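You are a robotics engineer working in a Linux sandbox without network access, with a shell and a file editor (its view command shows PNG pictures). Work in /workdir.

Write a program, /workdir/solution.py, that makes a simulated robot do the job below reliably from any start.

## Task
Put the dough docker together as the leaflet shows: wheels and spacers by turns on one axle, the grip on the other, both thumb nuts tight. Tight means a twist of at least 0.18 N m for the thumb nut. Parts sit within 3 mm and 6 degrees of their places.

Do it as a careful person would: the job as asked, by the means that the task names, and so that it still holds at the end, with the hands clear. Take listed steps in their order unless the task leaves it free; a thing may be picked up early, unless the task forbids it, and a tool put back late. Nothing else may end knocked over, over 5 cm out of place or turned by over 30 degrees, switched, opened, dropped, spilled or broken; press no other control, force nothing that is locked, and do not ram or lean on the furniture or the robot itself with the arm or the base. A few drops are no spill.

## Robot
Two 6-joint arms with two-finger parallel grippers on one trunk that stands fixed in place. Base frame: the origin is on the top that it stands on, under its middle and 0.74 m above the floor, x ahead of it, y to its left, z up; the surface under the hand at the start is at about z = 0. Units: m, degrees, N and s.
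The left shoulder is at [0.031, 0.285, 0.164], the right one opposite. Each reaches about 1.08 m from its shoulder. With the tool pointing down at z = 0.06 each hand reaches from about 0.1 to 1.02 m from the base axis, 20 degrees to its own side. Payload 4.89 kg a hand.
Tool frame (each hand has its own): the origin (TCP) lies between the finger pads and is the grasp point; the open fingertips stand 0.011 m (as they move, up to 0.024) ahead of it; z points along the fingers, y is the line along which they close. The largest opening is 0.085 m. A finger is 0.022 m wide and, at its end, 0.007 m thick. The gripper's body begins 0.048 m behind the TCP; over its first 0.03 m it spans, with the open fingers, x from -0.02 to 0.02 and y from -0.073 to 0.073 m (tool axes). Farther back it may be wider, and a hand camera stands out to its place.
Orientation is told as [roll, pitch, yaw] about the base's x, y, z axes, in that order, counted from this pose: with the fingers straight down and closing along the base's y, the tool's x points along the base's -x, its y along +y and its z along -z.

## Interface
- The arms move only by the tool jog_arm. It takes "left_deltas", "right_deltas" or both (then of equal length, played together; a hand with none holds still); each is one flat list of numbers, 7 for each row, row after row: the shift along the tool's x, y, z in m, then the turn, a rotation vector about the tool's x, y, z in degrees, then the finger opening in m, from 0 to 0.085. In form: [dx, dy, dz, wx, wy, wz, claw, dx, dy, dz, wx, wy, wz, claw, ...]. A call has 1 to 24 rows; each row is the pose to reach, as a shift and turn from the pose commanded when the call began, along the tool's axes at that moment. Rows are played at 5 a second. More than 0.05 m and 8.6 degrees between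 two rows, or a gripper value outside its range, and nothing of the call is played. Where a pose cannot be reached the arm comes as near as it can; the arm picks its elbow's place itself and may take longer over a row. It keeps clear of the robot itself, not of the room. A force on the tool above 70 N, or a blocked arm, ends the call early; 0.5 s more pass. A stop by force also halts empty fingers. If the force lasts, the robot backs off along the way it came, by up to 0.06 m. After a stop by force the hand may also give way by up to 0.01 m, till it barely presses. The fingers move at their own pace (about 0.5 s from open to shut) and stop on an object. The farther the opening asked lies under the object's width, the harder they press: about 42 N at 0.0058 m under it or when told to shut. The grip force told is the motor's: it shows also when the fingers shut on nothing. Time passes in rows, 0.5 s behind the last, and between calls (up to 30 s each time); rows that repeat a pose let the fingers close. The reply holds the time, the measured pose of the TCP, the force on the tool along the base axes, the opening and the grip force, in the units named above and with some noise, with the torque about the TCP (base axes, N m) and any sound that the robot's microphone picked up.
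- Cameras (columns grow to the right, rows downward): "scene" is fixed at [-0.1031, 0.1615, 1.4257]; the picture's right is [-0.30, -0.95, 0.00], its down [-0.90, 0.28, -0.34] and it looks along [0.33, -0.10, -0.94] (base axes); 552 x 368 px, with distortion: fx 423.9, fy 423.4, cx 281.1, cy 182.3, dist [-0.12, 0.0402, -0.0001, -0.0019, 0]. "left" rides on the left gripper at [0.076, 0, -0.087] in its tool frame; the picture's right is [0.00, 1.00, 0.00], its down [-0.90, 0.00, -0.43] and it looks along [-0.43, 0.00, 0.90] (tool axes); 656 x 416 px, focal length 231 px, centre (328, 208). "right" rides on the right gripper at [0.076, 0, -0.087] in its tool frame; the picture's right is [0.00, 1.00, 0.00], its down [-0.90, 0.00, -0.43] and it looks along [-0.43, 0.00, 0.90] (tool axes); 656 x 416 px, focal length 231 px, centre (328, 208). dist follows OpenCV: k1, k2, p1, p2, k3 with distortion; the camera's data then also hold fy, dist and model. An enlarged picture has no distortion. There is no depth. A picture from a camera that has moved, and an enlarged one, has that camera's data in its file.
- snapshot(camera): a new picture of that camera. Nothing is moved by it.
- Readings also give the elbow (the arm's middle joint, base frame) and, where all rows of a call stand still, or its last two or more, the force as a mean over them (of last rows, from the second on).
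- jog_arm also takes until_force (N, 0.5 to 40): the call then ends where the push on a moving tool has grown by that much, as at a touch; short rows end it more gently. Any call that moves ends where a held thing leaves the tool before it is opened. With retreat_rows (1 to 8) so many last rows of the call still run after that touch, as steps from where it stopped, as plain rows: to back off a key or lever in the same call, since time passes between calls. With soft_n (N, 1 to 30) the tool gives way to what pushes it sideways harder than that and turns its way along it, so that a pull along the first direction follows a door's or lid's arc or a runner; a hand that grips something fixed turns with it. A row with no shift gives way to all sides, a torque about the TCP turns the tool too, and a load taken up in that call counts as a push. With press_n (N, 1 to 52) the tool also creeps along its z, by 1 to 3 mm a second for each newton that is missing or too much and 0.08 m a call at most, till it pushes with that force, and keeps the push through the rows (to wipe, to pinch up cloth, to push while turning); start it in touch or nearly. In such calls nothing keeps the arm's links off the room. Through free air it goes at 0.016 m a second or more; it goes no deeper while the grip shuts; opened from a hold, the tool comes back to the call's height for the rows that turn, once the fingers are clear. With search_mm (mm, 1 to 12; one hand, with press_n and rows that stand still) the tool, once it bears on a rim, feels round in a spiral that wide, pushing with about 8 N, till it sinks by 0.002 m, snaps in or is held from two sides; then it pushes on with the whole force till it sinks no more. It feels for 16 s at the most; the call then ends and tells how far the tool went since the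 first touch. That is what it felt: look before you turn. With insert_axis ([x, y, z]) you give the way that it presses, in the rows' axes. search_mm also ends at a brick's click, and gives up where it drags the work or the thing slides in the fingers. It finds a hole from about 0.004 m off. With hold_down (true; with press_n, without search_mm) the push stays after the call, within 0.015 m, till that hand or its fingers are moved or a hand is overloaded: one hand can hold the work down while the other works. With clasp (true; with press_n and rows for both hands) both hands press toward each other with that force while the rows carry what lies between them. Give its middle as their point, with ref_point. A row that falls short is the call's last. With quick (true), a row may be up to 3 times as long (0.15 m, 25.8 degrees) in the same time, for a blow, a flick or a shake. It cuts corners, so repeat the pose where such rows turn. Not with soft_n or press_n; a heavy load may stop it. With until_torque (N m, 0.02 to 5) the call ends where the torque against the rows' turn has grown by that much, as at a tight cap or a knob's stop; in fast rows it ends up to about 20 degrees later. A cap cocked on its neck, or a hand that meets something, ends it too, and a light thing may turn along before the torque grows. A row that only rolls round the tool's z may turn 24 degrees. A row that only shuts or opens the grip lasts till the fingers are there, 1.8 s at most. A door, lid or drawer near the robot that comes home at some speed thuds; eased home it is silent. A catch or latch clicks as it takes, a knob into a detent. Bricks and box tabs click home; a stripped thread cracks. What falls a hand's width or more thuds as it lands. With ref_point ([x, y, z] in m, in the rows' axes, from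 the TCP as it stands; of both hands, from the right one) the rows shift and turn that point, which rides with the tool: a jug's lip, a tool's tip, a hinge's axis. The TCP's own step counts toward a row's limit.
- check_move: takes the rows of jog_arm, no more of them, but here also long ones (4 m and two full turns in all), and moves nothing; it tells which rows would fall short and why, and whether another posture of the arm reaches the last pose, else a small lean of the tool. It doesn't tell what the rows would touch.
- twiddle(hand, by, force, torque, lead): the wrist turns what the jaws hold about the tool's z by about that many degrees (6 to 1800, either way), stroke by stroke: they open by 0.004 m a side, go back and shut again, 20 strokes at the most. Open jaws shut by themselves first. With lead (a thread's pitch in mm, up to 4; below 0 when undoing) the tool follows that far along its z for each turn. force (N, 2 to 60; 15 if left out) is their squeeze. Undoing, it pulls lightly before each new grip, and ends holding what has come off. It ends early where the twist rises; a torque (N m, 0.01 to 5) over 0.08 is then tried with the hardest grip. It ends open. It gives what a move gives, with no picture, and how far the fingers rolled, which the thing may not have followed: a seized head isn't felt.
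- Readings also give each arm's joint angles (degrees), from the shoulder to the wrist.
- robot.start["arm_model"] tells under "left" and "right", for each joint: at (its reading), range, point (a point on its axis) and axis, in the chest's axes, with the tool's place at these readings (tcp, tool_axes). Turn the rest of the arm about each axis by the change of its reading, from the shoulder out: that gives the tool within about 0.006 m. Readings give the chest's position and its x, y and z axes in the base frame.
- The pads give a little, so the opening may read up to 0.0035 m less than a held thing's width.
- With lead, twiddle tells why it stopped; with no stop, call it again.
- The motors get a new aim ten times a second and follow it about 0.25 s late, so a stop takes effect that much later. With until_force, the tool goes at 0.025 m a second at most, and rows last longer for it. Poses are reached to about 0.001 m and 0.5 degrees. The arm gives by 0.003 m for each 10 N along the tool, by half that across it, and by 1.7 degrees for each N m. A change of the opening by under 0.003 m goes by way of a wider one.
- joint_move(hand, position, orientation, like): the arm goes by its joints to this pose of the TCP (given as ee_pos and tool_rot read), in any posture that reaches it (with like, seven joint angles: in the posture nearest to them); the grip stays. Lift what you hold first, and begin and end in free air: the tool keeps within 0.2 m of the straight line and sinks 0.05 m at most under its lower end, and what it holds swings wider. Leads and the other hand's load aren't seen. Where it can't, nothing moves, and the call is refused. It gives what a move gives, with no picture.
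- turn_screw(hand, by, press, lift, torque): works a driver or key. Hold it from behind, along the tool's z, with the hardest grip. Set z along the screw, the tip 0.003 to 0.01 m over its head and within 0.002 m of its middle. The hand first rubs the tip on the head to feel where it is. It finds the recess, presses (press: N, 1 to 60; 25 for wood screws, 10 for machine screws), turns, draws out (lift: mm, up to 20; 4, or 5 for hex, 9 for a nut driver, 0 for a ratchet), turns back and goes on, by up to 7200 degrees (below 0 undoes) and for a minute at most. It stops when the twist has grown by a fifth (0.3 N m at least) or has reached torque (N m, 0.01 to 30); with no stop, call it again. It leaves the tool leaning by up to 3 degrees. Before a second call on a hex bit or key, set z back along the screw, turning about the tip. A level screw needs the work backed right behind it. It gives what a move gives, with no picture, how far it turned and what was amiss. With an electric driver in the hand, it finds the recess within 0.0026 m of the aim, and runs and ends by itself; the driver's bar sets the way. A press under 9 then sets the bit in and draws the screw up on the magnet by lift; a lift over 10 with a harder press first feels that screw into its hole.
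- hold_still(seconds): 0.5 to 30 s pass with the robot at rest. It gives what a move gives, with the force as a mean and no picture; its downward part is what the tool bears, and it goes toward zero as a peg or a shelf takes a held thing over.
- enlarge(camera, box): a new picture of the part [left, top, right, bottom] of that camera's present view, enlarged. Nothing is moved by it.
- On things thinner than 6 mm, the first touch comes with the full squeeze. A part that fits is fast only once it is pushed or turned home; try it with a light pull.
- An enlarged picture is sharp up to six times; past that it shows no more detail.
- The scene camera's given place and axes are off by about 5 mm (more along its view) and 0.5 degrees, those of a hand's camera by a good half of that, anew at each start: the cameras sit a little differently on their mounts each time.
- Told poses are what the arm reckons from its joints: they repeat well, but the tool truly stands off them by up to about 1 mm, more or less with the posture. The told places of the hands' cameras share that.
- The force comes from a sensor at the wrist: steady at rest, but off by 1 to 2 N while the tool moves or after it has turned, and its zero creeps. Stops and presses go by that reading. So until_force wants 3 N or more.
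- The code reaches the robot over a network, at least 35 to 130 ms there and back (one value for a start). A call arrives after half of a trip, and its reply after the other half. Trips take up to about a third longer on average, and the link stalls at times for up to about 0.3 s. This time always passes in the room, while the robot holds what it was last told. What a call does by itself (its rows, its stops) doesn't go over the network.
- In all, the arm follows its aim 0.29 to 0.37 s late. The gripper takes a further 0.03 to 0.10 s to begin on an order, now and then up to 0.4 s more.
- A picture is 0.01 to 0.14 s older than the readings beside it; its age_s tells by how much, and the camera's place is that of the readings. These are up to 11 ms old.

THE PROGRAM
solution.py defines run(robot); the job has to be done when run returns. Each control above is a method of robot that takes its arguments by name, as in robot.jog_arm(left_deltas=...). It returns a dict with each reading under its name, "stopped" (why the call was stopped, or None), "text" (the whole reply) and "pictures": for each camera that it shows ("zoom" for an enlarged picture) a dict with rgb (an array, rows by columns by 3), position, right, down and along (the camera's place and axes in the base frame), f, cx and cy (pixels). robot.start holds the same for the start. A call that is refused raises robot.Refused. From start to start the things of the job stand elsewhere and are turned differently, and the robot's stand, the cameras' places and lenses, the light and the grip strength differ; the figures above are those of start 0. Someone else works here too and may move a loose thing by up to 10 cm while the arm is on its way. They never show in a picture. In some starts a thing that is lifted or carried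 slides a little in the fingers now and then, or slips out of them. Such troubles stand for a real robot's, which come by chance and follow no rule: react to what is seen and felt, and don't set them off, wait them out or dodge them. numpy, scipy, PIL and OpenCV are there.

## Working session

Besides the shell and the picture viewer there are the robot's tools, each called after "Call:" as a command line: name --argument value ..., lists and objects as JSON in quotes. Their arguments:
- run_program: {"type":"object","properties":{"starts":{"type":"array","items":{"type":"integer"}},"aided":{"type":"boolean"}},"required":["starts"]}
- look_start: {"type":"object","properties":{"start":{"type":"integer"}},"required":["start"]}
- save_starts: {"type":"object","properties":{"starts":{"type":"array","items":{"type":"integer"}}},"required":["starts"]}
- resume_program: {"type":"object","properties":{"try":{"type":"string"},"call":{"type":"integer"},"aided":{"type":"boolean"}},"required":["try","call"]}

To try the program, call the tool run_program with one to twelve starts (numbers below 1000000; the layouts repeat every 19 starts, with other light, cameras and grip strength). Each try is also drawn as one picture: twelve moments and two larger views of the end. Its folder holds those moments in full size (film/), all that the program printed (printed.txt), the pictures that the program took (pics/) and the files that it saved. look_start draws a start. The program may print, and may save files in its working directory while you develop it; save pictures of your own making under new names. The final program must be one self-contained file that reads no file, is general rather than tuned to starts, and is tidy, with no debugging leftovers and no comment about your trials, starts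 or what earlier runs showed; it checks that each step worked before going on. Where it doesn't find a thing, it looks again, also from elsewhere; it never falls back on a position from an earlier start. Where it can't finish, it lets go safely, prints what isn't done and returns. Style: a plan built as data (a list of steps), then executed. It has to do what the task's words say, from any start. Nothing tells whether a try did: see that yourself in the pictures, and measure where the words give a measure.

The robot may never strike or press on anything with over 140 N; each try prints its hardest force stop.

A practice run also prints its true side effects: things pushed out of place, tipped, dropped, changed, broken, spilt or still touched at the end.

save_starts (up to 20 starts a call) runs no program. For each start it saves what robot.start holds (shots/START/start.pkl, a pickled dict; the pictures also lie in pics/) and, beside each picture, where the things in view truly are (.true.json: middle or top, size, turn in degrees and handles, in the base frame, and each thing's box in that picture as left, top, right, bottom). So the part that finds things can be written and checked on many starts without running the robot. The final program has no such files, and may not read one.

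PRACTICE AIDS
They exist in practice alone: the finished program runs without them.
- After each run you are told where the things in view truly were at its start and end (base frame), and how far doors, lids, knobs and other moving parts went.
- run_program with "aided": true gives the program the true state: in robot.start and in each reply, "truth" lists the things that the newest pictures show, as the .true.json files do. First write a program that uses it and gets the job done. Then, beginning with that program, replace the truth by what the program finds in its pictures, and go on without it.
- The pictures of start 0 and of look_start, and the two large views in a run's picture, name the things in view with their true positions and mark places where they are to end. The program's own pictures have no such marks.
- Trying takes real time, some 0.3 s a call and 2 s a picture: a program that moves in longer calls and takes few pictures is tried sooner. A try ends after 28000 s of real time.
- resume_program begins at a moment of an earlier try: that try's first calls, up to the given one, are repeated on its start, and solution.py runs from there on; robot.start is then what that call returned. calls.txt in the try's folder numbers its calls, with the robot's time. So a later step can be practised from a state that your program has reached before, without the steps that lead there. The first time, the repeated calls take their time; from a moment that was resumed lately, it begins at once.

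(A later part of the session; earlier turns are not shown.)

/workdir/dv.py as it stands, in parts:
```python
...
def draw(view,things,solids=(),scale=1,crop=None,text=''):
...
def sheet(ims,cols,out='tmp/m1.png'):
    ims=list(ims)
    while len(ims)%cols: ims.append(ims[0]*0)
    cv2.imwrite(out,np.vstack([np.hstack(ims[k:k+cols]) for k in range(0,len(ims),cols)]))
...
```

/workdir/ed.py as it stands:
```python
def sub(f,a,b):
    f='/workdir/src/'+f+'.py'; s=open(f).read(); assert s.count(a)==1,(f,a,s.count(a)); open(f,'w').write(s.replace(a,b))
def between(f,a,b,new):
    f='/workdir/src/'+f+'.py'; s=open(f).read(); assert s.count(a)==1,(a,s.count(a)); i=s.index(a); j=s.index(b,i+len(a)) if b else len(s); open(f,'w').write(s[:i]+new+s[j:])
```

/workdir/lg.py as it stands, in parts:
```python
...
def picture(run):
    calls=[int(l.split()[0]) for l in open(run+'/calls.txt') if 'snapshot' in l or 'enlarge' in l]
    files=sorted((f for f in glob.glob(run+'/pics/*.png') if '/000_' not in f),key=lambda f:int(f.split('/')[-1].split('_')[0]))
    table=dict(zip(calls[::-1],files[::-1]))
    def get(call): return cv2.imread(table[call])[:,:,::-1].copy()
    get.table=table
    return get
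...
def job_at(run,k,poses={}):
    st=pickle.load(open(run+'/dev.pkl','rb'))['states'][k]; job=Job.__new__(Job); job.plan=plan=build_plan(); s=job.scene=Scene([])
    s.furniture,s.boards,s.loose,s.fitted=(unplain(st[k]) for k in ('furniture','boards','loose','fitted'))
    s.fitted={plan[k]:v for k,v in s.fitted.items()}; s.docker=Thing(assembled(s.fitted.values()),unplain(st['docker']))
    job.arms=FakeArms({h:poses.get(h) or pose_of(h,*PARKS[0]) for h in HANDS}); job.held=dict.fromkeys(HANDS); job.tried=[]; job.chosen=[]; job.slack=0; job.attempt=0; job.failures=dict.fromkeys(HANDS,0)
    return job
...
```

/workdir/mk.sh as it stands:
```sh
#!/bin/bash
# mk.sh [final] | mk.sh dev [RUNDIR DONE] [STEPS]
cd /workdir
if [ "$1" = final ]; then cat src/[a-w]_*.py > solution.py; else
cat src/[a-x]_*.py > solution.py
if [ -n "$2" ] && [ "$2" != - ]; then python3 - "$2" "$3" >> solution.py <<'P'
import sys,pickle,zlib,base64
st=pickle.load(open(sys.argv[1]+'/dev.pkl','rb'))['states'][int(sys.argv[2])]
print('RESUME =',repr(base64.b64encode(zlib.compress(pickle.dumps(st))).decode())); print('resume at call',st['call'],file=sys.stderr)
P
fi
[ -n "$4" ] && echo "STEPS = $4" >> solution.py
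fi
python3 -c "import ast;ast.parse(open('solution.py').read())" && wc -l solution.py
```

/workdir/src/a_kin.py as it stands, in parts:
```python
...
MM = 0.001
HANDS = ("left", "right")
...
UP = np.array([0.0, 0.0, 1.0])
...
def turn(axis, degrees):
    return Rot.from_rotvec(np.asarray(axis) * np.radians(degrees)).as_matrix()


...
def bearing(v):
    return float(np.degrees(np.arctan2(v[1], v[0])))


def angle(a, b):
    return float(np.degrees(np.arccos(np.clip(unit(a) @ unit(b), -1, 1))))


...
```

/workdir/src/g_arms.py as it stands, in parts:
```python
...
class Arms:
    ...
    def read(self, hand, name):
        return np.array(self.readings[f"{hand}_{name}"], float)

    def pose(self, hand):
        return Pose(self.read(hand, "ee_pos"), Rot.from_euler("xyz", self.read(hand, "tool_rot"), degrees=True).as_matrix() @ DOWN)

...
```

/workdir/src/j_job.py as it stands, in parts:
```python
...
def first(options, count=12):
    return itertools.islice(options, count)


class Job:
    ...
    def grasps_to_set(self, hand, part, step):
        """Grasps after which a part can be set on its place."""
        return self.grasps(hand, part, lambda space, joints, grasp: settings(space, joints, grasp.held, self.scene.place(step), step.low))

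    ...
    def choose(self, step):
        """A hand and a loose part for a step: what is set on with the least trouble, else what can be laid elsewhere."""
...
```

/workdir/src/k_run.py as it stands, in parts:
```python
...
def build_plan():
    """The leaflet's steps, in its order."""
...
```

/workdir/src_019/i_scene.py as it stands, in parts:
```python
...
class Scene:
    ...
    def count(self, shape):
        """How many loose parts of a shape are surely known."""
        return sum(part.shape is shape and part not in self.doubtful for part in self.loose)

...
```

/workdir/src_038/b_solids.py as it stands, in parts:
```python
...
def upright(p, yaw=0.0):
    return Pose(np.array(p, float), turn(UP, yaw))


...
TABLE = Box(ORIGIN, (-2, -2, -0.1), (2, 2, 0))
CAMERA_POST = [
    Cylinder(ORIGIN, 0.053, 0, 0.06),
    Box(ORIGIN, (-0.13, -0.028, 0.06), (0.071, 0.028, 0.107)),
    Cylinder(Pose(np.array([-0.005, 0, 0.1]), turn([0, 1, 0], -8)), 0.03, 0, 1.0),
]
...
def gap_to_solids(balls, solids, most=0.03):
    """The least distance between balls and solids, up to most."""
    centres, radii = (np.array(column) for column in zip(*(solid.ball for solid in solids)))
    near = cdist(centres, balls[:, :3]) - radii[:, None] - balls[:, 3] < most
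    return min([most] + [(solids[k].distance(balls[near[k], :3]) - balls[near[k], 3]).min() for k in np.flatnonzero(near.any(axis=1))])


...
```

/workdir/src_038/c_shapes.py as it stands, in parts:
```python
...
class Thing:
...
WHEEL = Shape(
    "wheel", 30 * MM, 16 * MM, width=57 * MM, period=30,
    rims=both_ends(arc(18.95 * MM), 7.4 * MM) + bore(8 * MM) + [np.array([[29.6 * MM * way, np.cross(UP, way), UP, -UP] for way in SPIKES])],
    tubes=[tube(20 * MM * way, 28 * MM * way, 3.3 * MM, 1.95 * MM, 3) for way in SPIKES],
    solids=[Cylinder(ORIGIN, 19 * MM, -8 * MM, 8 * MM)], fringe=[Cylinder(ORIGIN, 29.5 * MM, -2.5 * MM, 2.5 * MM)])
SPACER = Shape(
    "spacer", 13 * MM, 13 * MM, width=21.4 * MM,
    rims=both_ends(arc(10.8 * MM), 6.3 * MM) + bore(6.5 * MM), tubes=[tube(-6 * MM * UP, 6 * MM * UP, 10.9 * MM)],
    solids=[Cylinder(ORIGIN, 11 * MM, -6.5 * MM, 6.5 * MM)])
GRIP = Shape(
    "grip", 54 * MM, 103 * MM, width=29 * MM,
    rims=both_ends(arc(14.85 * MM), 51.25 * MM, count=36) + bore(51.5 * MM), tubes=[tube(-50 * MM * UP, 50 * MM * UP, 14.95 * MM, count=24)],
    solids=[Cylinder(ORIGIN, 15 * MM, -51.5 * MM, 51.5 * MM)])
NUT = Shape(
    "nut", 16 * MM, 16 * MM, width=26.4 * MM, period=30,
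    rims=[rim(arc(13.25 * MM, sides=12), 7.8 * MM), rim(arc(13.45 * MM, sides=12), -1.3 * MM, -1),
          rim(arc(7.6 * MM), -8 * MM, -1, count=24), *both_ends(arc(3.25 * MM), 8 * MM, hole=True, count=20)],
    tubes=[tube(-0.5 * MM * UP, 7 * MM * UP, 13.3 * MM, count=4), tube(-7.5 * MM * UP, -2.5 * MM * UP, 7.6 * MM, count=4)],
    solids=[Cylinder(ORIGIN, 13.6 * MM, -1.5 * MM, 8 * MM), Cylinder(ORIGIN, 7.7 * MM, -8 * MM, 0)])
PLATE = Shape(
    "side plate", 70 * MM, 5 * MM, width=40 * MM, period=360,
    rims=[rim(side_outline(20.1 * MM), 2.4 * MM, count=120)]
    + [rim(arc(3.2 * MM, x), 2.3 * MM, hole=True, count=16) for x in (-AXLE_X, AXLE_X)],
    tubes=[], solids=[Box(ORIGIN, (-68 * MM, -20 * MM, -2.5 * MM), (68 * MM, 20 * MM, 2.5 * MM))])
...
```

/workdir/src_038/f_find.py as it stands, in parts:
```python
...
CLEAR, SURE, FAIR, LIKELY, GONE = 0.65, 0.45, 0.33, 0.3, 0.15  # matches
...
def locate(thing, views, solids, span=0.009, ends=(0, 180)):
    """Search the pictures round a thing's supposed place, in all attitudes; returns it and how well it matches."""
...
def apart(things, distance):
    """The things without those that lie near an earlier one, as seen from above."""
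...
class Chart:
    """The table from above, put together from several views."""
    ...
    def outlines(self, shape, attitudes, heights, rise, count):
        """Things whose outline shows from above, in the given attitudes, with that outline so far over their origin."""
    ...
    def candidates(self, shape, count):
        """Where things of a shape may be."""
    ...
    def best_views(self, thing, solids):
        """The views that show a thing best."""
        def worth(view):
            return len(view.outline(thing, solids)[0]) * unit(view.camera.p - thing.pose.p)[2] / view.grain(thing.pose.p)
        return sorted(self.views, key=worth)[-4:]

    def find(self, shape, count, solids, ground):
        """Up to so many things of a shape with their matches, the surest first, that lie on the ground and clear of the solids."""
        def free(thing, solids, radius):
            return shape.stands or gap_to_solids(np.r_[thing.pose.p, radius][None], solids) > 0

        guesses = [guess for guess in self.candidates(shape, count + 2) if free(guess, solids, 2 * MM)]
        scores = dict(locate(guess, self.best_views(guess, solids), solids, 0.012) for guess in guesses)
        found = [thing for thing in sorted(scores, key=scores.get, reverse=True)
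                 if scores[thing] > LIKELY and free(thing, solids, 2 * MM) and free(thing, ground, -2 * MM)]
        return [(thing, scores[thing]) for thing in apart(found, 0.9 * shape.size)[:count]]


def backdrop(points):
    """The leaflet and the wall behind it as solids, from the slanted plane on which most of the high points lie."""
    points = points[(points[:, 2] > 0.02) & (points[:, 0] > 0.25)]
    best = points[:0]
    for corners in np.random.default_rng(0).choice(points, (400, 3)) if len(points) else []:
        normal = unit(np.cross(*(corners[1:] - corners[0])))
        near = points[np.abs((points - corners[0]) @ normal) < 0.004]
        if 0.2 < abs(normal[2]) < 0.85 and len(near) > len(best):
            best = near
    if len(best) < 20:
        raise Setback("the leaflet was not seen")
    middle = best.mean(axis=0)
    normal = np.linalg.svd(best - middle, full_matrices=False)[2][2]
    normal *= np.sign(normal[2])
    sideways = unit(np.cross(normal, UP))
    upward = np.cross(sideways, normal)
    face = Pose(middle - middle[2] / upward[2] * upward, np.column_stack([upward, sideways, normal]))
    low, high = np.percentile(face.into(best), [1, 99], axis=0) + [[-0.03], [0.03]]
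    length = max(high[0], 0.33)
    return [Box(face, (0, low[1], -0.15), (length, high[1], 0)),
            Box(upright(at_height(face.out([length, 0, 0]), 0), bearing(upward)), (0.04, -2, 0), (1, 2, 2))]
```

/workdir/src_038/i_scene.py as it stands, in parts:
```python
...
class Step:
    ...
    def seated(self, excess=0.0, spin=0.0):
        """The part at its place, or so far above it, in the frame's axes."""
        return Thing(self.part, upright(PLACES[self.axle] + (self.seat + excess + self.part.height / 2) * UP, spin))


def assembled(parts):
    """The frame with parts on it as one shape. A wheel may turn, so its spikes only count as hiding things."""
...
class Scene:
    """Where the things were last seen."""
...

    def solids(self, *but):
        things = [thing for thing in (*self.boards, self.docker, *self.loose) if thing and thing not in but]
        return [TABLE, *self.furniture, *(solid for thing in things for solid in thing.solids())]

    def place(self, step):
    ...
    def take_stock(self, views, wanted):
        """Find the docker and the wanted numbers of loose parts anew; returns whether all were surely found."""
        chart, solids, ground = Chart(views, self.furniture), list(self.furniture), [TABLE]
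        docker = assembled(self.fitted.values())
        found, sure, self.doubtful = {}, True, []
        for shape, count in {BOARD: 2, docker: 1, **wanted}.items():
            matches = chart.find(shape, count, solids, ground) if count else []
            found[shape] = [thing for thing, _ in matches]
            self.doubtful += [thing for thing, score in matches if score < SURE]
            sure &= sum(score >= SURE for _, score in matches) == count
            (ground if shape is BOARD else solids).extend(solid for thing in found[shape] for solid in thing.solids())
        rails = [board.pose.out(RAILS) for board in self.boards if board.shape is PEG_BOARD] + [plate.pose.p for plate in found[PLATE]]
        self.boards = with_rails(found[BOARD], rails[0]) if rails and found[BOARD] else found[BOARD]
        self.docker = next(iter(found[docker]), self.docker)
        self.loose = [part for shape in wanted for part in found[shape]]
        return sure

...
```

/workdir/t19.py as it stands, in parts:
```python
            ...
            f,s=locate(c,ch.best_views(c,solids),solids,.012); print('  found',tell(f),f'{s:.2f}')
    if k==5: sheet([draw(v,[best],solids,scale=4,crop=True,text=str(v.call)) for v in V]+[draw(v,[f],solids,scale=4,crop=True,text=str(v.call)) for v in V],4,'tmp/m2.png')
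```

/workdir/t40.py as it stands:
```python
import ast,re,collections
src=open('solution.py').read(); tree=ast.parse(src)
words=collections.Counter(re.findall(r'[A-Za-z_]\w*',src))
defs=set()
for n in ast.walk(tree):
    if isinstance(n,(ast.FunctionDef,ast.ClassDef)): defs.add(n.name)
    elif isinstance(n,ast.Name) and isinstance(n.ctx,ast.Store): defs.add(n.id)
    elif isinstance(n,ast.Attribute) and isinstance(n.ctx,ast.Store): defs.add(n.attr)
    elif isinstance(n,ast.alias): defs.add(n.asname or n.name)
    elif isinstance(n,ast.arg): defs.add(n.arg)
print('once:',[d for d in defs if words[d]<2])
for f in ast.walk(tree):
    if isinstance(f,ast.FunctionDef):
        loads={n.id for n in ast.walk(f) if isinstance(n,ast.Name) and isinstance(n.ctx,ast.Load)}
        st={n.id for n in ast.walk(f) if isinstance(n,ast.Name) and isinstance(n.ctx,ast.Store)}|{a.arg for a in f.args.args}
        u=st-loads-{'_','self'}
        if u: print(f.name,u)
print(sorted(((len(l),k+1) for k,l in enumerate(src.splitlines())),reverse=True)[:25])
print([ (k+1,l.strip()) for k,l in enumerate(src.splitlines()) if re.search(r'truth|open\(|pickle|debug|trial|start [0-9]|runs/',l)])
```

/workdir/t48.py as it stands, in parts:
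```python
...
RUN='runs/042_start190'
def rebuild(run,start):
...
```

View /workdir/tmp/m1.png

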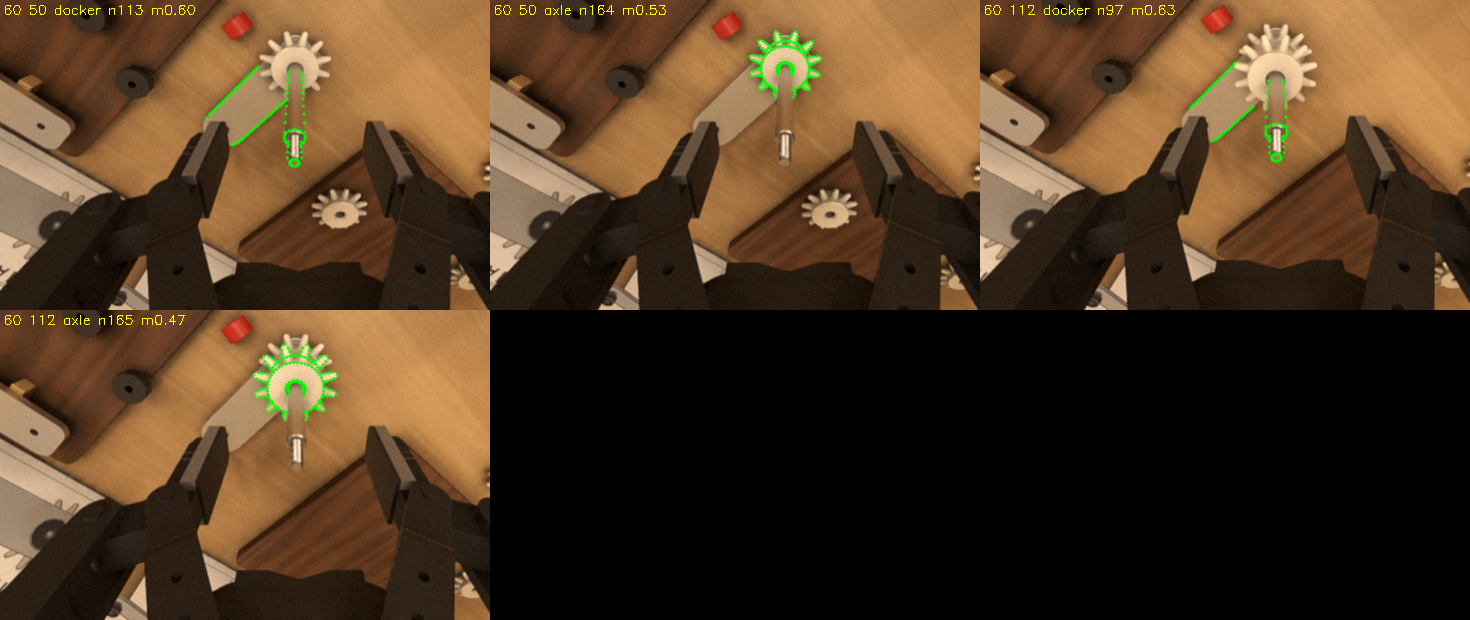

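```bash
cd /workdir && sed -n 100,160p src/c_shapes.py; cat > t49.py <<'E'
from t48 import *
views,back=rebuild(RUN,190); plan=build_plan()
V=views(464,541)
furn=CAMERA_POST+back; chart=Chart(V,furn)
docker=assembled([s.seated() for s in plan[:6]])
print('cands',[(c.pose.p*1000,round(bearing(c.pose.R[:,0]))) for c in chart.candidates(docker,3)])
g=Thing(docker,upright([0.25,0.029,0],-99)); d,s=locate(g,chart.best_views(g,furn),furn,0.012); print('docker',d.pose.p*1000,bearing(d.pose.R[:,0]),s)
solids=furn+d.solids()
print([c.pose.p*1000 for c in chart.candidates(WHEEL,6)])
g=Thing(WHEEL,upright([0.209,0.047,0.013])); t0=time.time(); f,s=locate(g,chart.best_views(g,solids),solids,0.012); print(f.pose.p*1000,s,time.time()-t0)
plain=(chart.redness<-0.08)&(chart.yellowness<-0.14); m=plain&(chart.brightness>-0.3)
ims=[np.clip(128+x*250,0,255).astype(np.uint8) for x in (chart.redness,chart.yellowness,chart.brightness/2)]+[m.astype(np.uint8)*255]
top=cv2.cvtColor(np.hstack([cv2.resize(i[70:190,250:370][::-1,::-1],None,fx=3,fy=3,interpolation=0) for i in ims]),cv2.COLOR_GRAY2BGR)
low=np.hstack([cv2.resize(draw(v,[f,d],furn,3,crop=f.pose.p),(360,360)) for v in chart.best_views(g,solids)])
cv2.imwrite('tmp/m1.png',np.vstack([top,low]))
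t0=time.time(); o=chart.outlines(WHEEL,[turn(UP,s) for s in range(0,30,5)],(0.008,0.020),0,5); print([c.pose.p*1000 for c in o],time.time()-t0)
E
python3 t49.py
```

```text
def bore(half):
    """The rims of the chamfered hole in a part that slides on an axle."""
    return both_ends(arc(6.85 * MM), half, hole=True, count=16) + both_ends(arc(5.3 * MM), half - 1.5 * MM, hole=True, count=24)


def side_outline(half):
    """The outline of the frame's base and of the side plate: square at the wheels, round at the grip."""
    corners = [arc(half - 10 * MM, -58 * MM, y * MM, start, start + 90, 6) for y, start in ((10, 90), (-10, 180))]
    return np.vstack([arc(half, AXLE_X, 0, -90, 90, 12), *corners])


AXLE_X, BASE_TOP, SHOULDER, STUD_TOP, BOARD_TOP = 48 * MM, 5 * MM, 109 * MM, 125 * MM, 12 * MM
AXLES = {"wheel axle": np.array([-AXLE_X, 0, 0]), "grip axle": np.array([AXLE_X, 0, 0])}
BOARD_OUTLINE = np.vstack([arc(15 * MM, x * 85 * MM, y * 110 * MM, 90 * k, 90 * k + 90, 6)
                           for k, (x, y) in enumerate([(1, 1), (-1, 1), (-1, -1), (1, -1)])])
SPIKES = [heading(30 * k) for k in range(12)]

WHEEL = Shape(
    "wheel", 30 * MM, 16 * MM, width=57 * MM, period=30,
    rims=both_ends(arc(18.95 * MM), 7.4 * MM) + bore(8 * MM) + [np.array([[29.6 * MM * way, np.cross(UP, way), UP, -UP] for way in SPIKES])],
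    tubes=[tube(20 * MM * way, 28 * MM * way, 3.3 * MM, 1.95 * MM, 3) for way in SPIKES],
    solids=[Cylinder(ORIGIN, 19 * MM, -8 * MM, 8 * MM)], fringe=[Cylinder(ORIGIN, 29.5 * MM, -2.5 * MM, 2.5 * MM)])
SPACER = Shape(
    "spacer", 13 * MM, 13 * MM, width=21.4 * MM,
    rims=both_ends(arc(10.8 * MM), 6.3 * MM) + bore(6.5 * MM), tubes=[tube(-6 * MM * UP, 6 * MM * UP, 10.9 * MM)],
    solids=[Cylinder(ORIGIN, 11 * MM, -6.5 * MM, 6.5 * MM)])
GRIP = Shape(
    "grip", 54 * MM, 103 * MM, width=29 * MM,
    rims=both_ends(arc(14.85 * MM), 51.25 * MM, count=36) + bore(51.5 * MM), tubes=[tube(-50 * MM * UP, 50 * MM * UP, 14.95 * MM, count=24)],
    solids=[Cylinder(ORIGIN, 15 * MM, -51.5 * MM, 51.5 * MM)])
NUT = Shape(
    "nut", 16 * MM, 16 * MM, width=26.4 * MM, period=30,
    rims=[rim(arc(13.25 * MM, sides=12), 7.8 * MM), rim(arc(13.45 * MM, sides=12), -1.3 * MM, -1),
          rim(arc(7.6 * MM), -8 * MM, -1, count=24), *both_ends(arc(3.25 * MM), 8 * MM, hole=True, count=20)],
    tubes=[tube(-0.5 * MM * UP, 7 * MM * UP, 13.3 * MM, count=4), tube(-7.5 * MM * UP, -2.5 * MM * UP, 7.6 * MM, count=4)],
    solids=[Cylinder(ORIGIN, 13.6 * MM, -1.5 * MM, 8 * MM), Cylinder(ORIGIN, 7.7 * MM, -8 * MM, 0)])
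PLATE = Shape(
    "side plate", 70 * MM, 5 * MM, width=40 * MM, period=360,
    rims=[rim(side_outline(20.1 * MM), 2.4 * MM, count=120)]
    + [rim(arc(3.2 * MM, x), 2.3 * MM, hole=True, count=16) for x in (-AXLE_X, AXLE_X)],
    tubes=[], solids=[Box(ORIGIN, (-68 * MM, -20 * MM, -2.5 * MM), (68 * MM, 20 * MM, 2.5 * MM))])
FRAME = Shape(
    "frame", 70 * MM, STUD_TOP, period=360, stands=True,
    rims=[rim(side_outline(19.7 * MM), 4.8 * MM, count=120)]
    + [rim(arc(radius, foot[0]), z, count=count) for foot in AXLES.values()
       for radius, z, count in ((5 * MM, SHOULDER - MM, 20), (2 * MM, STUD_TOP, 12))],
    tubes=[tube(foot + low * UP, foot + high * UP, radius, count=count) for foot in AXLES.values()
           for low, high, radius, count in ((BASE_TOP, SHOULDER - MM, 5 * MM, 12), (SHOULDER, STUD_TOP - MM, 3 * MM, 4))],
    solids=[Box(ORIGIN, (-68 * MM, -20 * MM, 0), (68 * MM, 20 * MM, BASE_TOP))]
    + [Cylinder(upright(foot), radius, 0, top) for foot in AXLES.values() for radius, top in ((5 * MM, SHOULDER), (3 * MM, STUD_TOP))])
BOARD = Shape(
    "board", 160 * MM, BOARD_TOP, period=180, stands=True, rims=[rim(BOARD_OUTLINE, BOARD_TOP, count=160)], tubes=[],
    solids=[Box(ORIGIN, (-100 * MM, -125 * MM, 0), (100 * MM, 125 * MM, BOARD_TOP))])
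PEG_BOARD = replace(  # the board that has a peg, and two rails for the side plate
    BOARD, period=360, fringe=[Cylinder(upright([55 * MM, 0, 0]), 5.5 * MM, 0, 37 * MM)]
    + [Box(upright([x * MM, 85 * MM, 0]), (-5 * MM, -27 * MM, 0), (5 * MM, 27 * MM, 24 * MM)) for x in (-35, 5)])
OPEN_FINGERS = Shape(
    "fingers", 60 * MM, 0, period=360, tubes=[], solids=[],
    rims=[straight(np.multiply(start, [MM, side * MM, MM]), np.multiply(end, [MM, side * MM, MM]), count) for side in (-1, 1)
          for start, end, count in (((5, 42.6, 10.44), (-6, 42.6, 10.44), 12), ((-10.7, 42.6, 5), (-10.7, 42.6, -25), 16),
                                    ((9.7, 44, 9.0), (9.7, 49, 9.0), 12))])
cands [(array([ 448., -160.,    0.]), 90), (array([296., -98.,   0.]), 0), (array([406., 334.,   0.]), 174), (array([ 420., -176.,    0.]), 90), (array([ 420., -196.,    0.]), 90), (array([ 454., -158.,    0.]), 90)]
docker [249.78  28.95   0.54] -99.20671936334949 0.6191315251066407
[array([ 444., -122.,   13.]), array([ 444., -204.,   13.]), array([244., -12.,  13.]), array([254.,  82.,  13.]), array([208.,  46.,  13.])]
[208.62  47.16   9.55] 0.6362986949139438 6.174802541732788
[array([208.,  46.,   8.])] 2.6266558170318604
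```

View /workdir/tmp/m1.png

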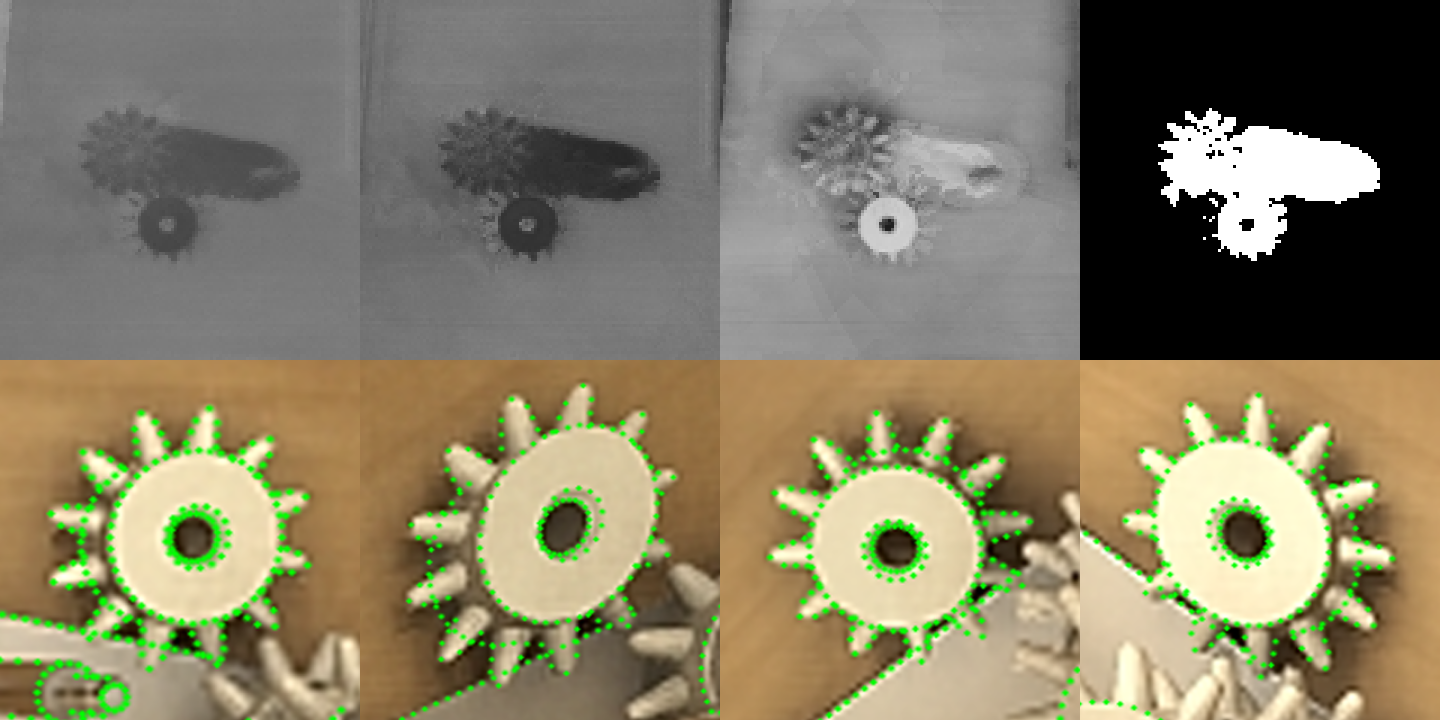

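```bash
cd /workdir && cp -r src src_041 && python3 - <<'E'
from ed import *
between('f_find','    def find(self, shape, count, solids, ground):','def backdrop(points):','''    def guesses(self, shape, count, last_seen):
        """Batches of guesses where things of a shape are, each to be tried if the ones before were not enough."""
        yield self.candidates(shape, count + 2)
        yield [Thing(shape, thing.pose) for thing in last_seen if thing.shape.name == shape.name]
        if shape is WHEEL:
            yield self.outlines(shape, [turn(UP, spin) for spin in range(0, 30, 5)], (0.008, 0.02), 0, count + 2)
        yield self.candidates(shape, count + 8)

    def find(self, shape, count, solids, ground, last_seen):
        """Up to so many things of a shape with their matches, the surest first, that lie on the ground and clear of the solids."""
        def free(thing, solids, radius):
            return shape.stands or gap_to_solids(np.r_[thing.pose.p, radius][None], solids) > 0

        tried = {}
        for batch in self.guesses(shape, count, last_seen):
            for guess in batch:
                if tuple(guess.pose.p) not in tried and free(guess, solids, 2 * MM):
                    tried[tuple(guess.pose.p)] = locate(guess, self.best_views(guess, solids), solids, 0.012)
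            scores = dict(tried.values())
            found = apart([thing for thing in sorted(scores, key=scores.get, reverse=True)
                           if scores[thing] > LIKELY and free(thing, solids, 2 * MM) and free(thing, ground, -2 * MM)], 0.9 * shape.size)
            if sum(scores[thing] >= SURE for thing in found) >= count:
                break
        return [(thing, scores[thing]) for thing in found[:count]]


''')
sub('i_scene','''    def solids(self, *but):
        things = [thing for thing in (*self.boards, self.docker, *self.loose) if thing and thing not in but]
        return [TABLE, *self.furniture, *(solid for thing in things for solid in thing.solids())]
''','''    def things(self, *but):
        return [thing for thing in (*self.boards, self.docker, *self.loose) if thing and thing not in but]

    def solids(self, *but):
        return [TABLE, *self.furniture, *(solid for thing in self.things(*but) for solid in thing.solids())]
''')
sub('i_scene','chart.find(shape, count, solids, ground) if count','chart.find(shape, count, solids, ground, self.things()) if count')
E
sed -n '/def guesses/,/^def backdrop/p' src/f_find.py | tail -8
cat > t50.py <<'E'
from t48 import *
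views,back=rebuild(RUN,190); plan=build_plan()
def scene(n,known):
    s=Scene(back); s.fitted={p:p.seated() for p in plan[:n]}
    if known: s.docker=Thing(assembled(s.fitted.values()),upright([0.25,0.029,0],-99))
    return s
def wanted(n):
    need=[p.part for p in plan[n:]]; return {sh:need.count(sh) for sh in (GRIP,PLATE,WHEEL,SPACER,NUT)}
inner=Chart.find
def timed(c,shape,*a):
    t0=time.time(); r=inner(c,shape,*a); print('  ',shape.name,f'{time.time()-t0:.0f}s',[((t.pose.p*1000).round().tolist(),round(float(s),2)) for t,s in r],flush=True); return r
Chart.find=timed
if __name__=='__main__':
    lo,hi,n,known=map(int,sys.argv[1:5])
    s=scene(n,known); print(sys.argv[1:], s.take_stock(views(lo,hi),wanted(n)))
    if n==6 and known:
        job=job_at('runs/031_start133',6); job.scene=s; job.plan=plan; step=plan[6]
        t0=time.time(); hand,part=job.choose(step); print(hand,part.pose.p,time.time()-t0)
        for h in HANDS:
            t0=time.time(); print(h,[(round(c,1),round(angle(g.tool.R[:,2],-UP)),round(bearing(-g.tool.R[:,0]))) for c,g in first(job.grasps_to_set(h,part,step),4)],time.time()-t0)
E
(timeout 280 python3 t50.py 464 500 6 1 > tmp/a.txt 2>&1 &  timeout 280 python3 t50.py 126 164 2 0 > tmp/b.txt 2>&1; wait); cat tmp/a.txt tmp/b.txt
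```

```text
            found = apart([thing for thing in sorted(scores, key=scores.get, reverse=True)
                           if scores[thing] > LIKELY and free(thing, solids, 2 * MM) and free(thing, ground, -2 * MM)], 0.9 * shape.size)
            if sum(scores[thing] >= SURE for thing in found) >= count:
                break
        return [(thing, scores[thing]) for thing in found[:count]]


def backdrop(points):
   board 4s [([338.0, 254.0, -0.0], 0.9), ([355.0, -180.0, 1.0], 0.88)]
   docker 15s [([250.0, 29.0, 1.0], 0.6)]
   grip 10s [([326.0, -349.0, 15.0], 0.61)]
   side plate 5s [([440.0, -165.0, 28.0], 0.96)]
   wheel 20s [([209.0, 47.0, 9.0], 0.64)]
   nut 11s [([389.0, -145.0, 21.0], 0.73), ([382.0, -98.0, 21.0], 0.7)]
['464', '500', '6', '1'] True
left [0.21 0.05 0.01] 0.33910655975341797
left [(np.float64(5.8), 0, -174), (np.float64(9.4), 30, -159), (np.float64(9.4), 15, 6), (np.float64(9.6), 30, 171)] 0.6615109443664551
right [(np.float64(6.5), 0, -174), (np.float64(10.1), 30, -159), (np.float64(10.3), 15, 6)] 0.5520074367523193
   board 4s [([355.0, -180.0, 0.0], 0.88), ([339.0, 254.0, 0.0], 0.82)]
   docker 9s [([250.0, 29.0, 1.0], 0.63)]
   grip 11s [([327.0, -349.0, 15.0], 0.64)]
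   side plate 2s [([440.0, -165.0, 27.0], 0.95)]
   wheel 21s [([346.0, 177.0, 20.0], 0.72), ([390.0, 348.0, 21.0], 0.67), ([209.0, 47.0, 9.0], 0.62)]
   spacer 2s [([179.0, -150.0, 7.0], 0.77), ([146.0, -92.0, 8.0], 0.75)]
   nut 13s [([382.0, -98.0, 20.0], 0.74), ([389.0, -145.0, 21.0], 0.68)]
['126', '164', '2', '0'] True
```

View /workdir/tmp/ends.png

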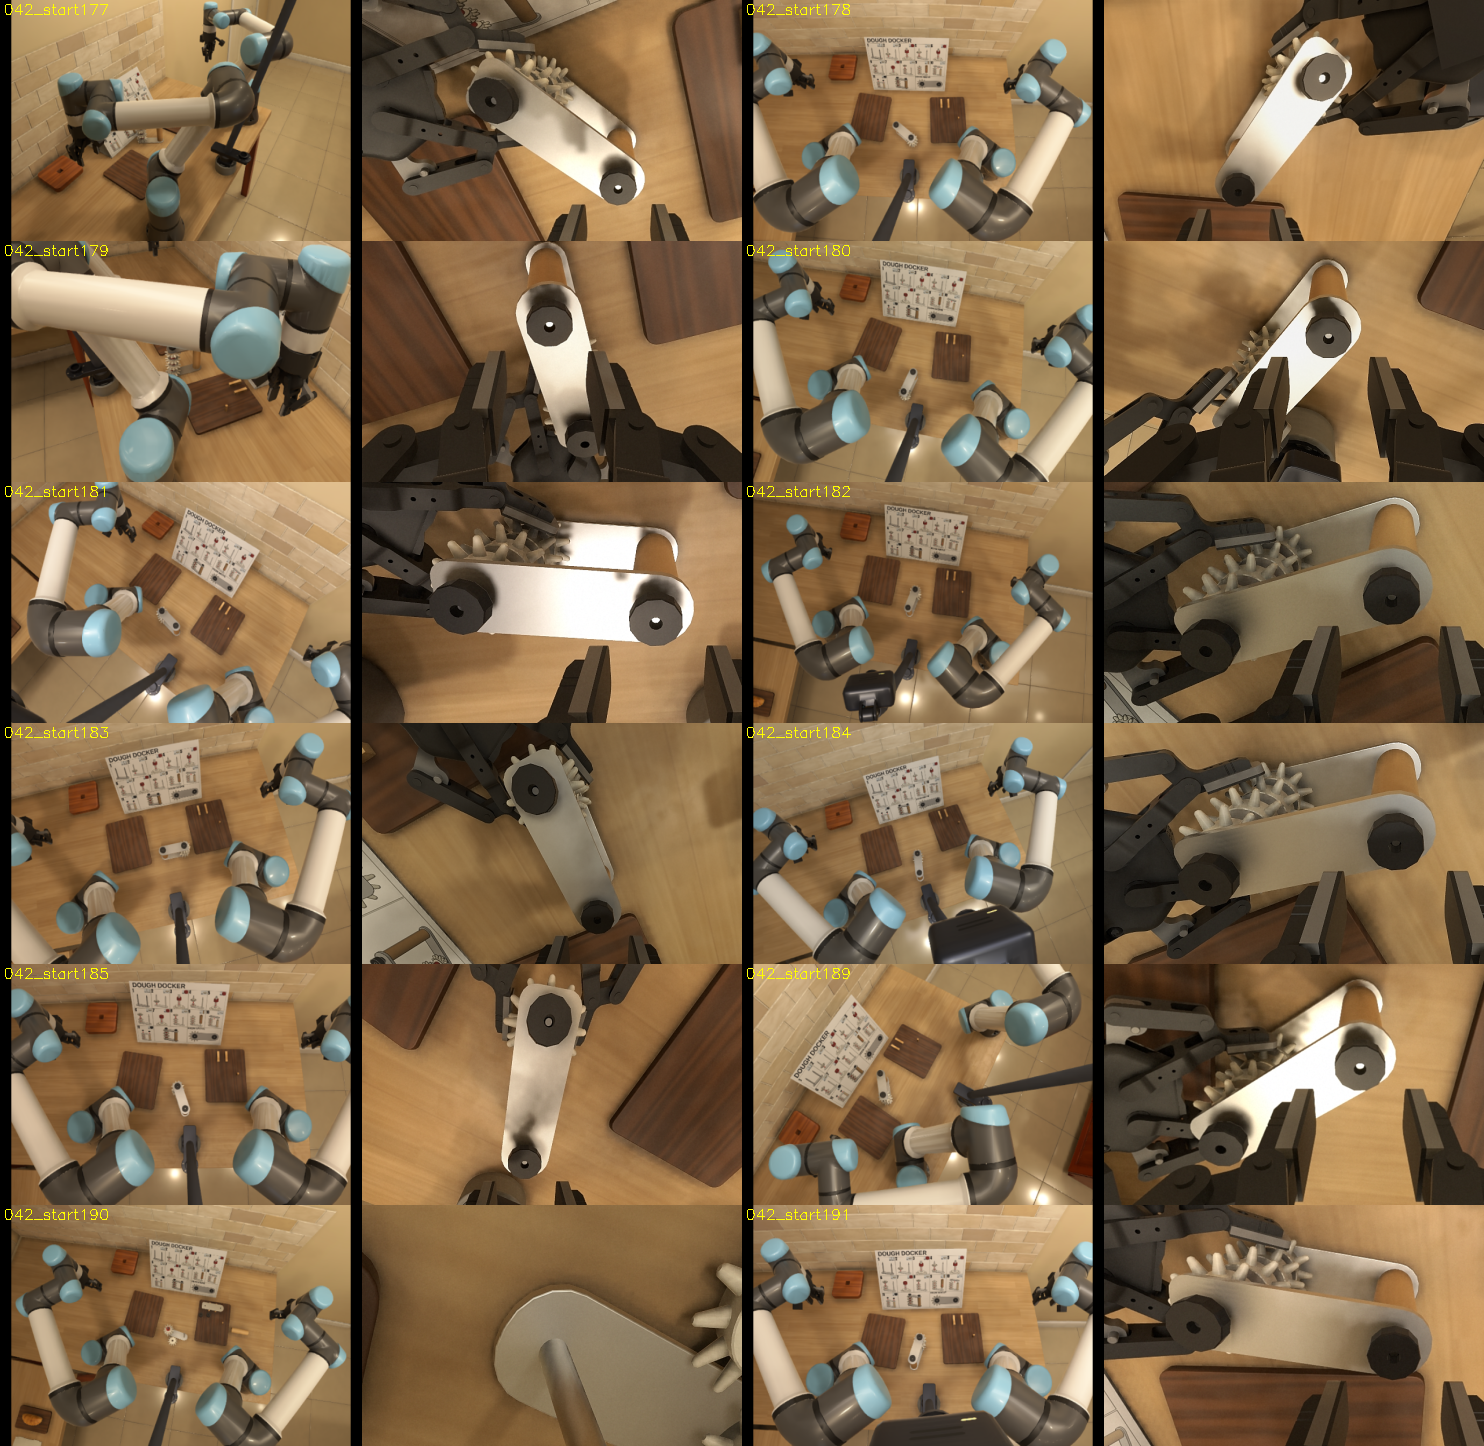

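```bash
cd /workdir && python3 - <<'E'
from lg import *
run='runs/042_start181'; get=picture(run); calls=sorted(get.table)
L=open(run+'/calls.txt').read().split('\n')
sel=[c for c in calls if 470<c<640 and 'zoom' in get.table[c]]
print(sel)
T=[float(l.split()[1]) for l in L if l and l[0].isdigit()]
print([(k+1,round(T[k]-T[k-1])) for k in range(470,640) if T[k]-T[k-1]>9])
ims=[]
for c in sel[:24]:
    im=cv2.resize(get(c)[:,:,::-1],(328,208),interpolation=cv2.INTER_AREA); cv2.putText(im,str(c),(3,14),0,.5,(0,255,255)); ims.append(im)
sheet(ims,4,'tmp/m2.png')
E
```

```text
[488, 491, 494, 498, 501, 504, 512, 515, 516, 522, 528, 531, 534, 542, 545, 546, 558, 561, 562, 574, 578, 579, 585, 599]
[(484, 30), (551, 13), (567, 13)]
```

View /workdir/tmp/m2.png

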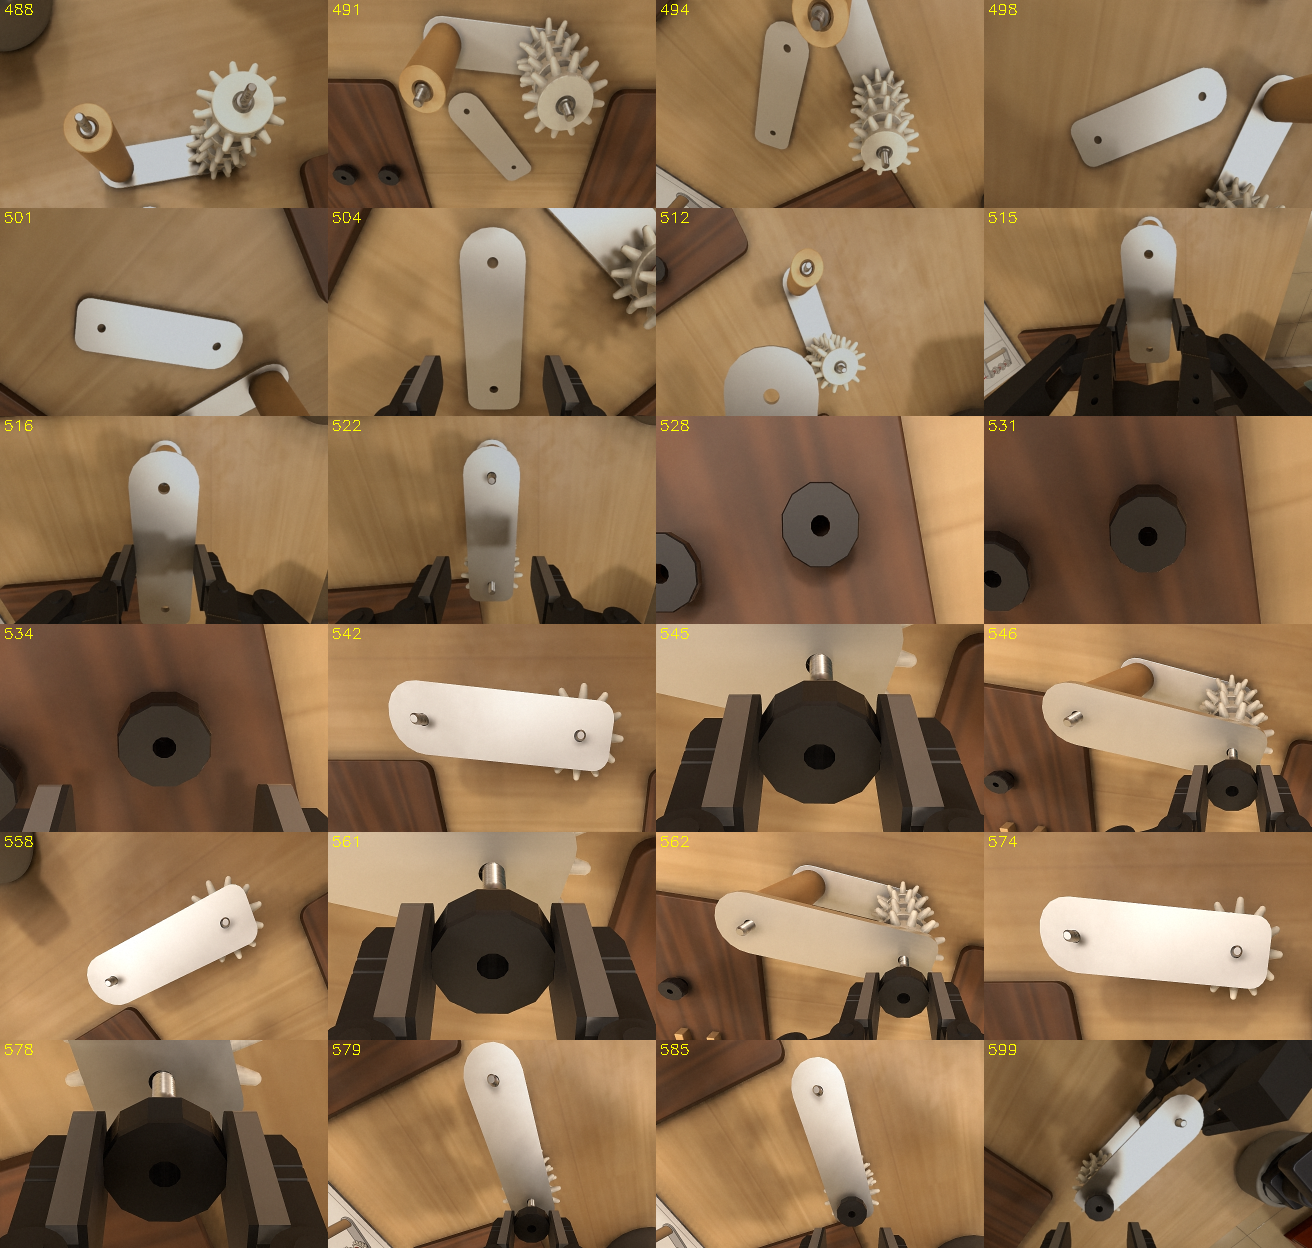

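```bash
cd /workdir && ./mk.sh final; python3 t40.py | cut -c1-160; diff tmp/solution_041.py solution.py; cp solution.py tmp/solution_043.py
```

```text
2169 solution.py
once: ['__str__', '__matmul__']
[(141, 443), (141, 434), (140, 632), (139, 1690), (138, 1796), (138, 1168), (137, 1756), (137, 1211), (137, 920), (135, 1556), (135, 464), (135, 311), (134, 207
[]
900c900,908
<     def find(self, shape, count, solids, ground):
---
>     def guesses(self, shape, count, last_seen):
>         """Batches of guesses where things of a shape are, each to be tried if the ones before were not enough."""
>         yield self.candidates(shape, count + 2)
>         yield [Thing(shape, thing.pose) for thing in last_seen if thing.shape.name == shape.name]
>         if shape is WHEEL:
>             yield self.outlines(shape, [turn(UP, spin) for spin in range(0, 30, 5)], (0.008, 0.02), 0, count + 2)
>         yield self.candidates(shape, count + 8)
> 
>     def find(self, shape, count, solids, ground, last_seen):
905,909c913,923
<         guesses = [guess for guess in self.candidates(shape, count + 2) if free(guess, solids, 2 * MM)]
<         scores = dict(locate(guess, self.best_views(guess, solids), solids, 0.012) for guess in guesses)
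<         found = [thing for thing in sorted(scores, key=scores.get, reverse=True)
<                  if scores[thing] > LIKELY and free(thing, solids, 2 * MM) and free(thing, ground, -2 * MM)]
<         return [(thing, scores[thing]) for thing in apart(found, 0.9 * shape.size)[:count]]
---
>         tried = {}
>         for batch in self.guesses(shape, count, last_seen):
>             for guess in batch:
>                 if tuple(guess.pose.p) not in tried and free(guess, solids, 2 * MM):
>                     tried[tuple(guess.pose.p)] = locate(guess, self.best_views(guess, solids), solids, 0.012)
>             scores = dict(tried.values())
>             found = apart([thing for thing in sorted(scores, key=scores.get, reverse=True)
>                            if scores[thing] > LIKELY and free(thing, solids, 2 * MM) and free(thing, ground, -2 * MM)], 0.9 * shape.size)
>             if sum(scores[thing] >= SURE for thing in found) >= count:
>                 break
>         return [(thing, scores[thing]) for thing in found[:count]]
1512a1527,1529
>     def things(self, *but):
>         return [thing for thing in (*self.boards, self.docker, *self.loose) if thing and thing not in but]
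> 
1514,1515c1531
<         things = [thing for thing in (*self.boards, self.docker, *self.loose) if thing and thing not in but]
<         return [TABLE, *self.furniture, *(solid for thing in things for solid in thing.solids())]
---
>         return [TABLE, *self.furniture, *(solid for thing in self.things(*but) for solid in thing.solids())]
1535c1551
<             matches = chart.find(shape, count, solids, ground) if count else []
---
>             matches = chart.find(shape, count, solids, ground, self.things()) if count else []
```

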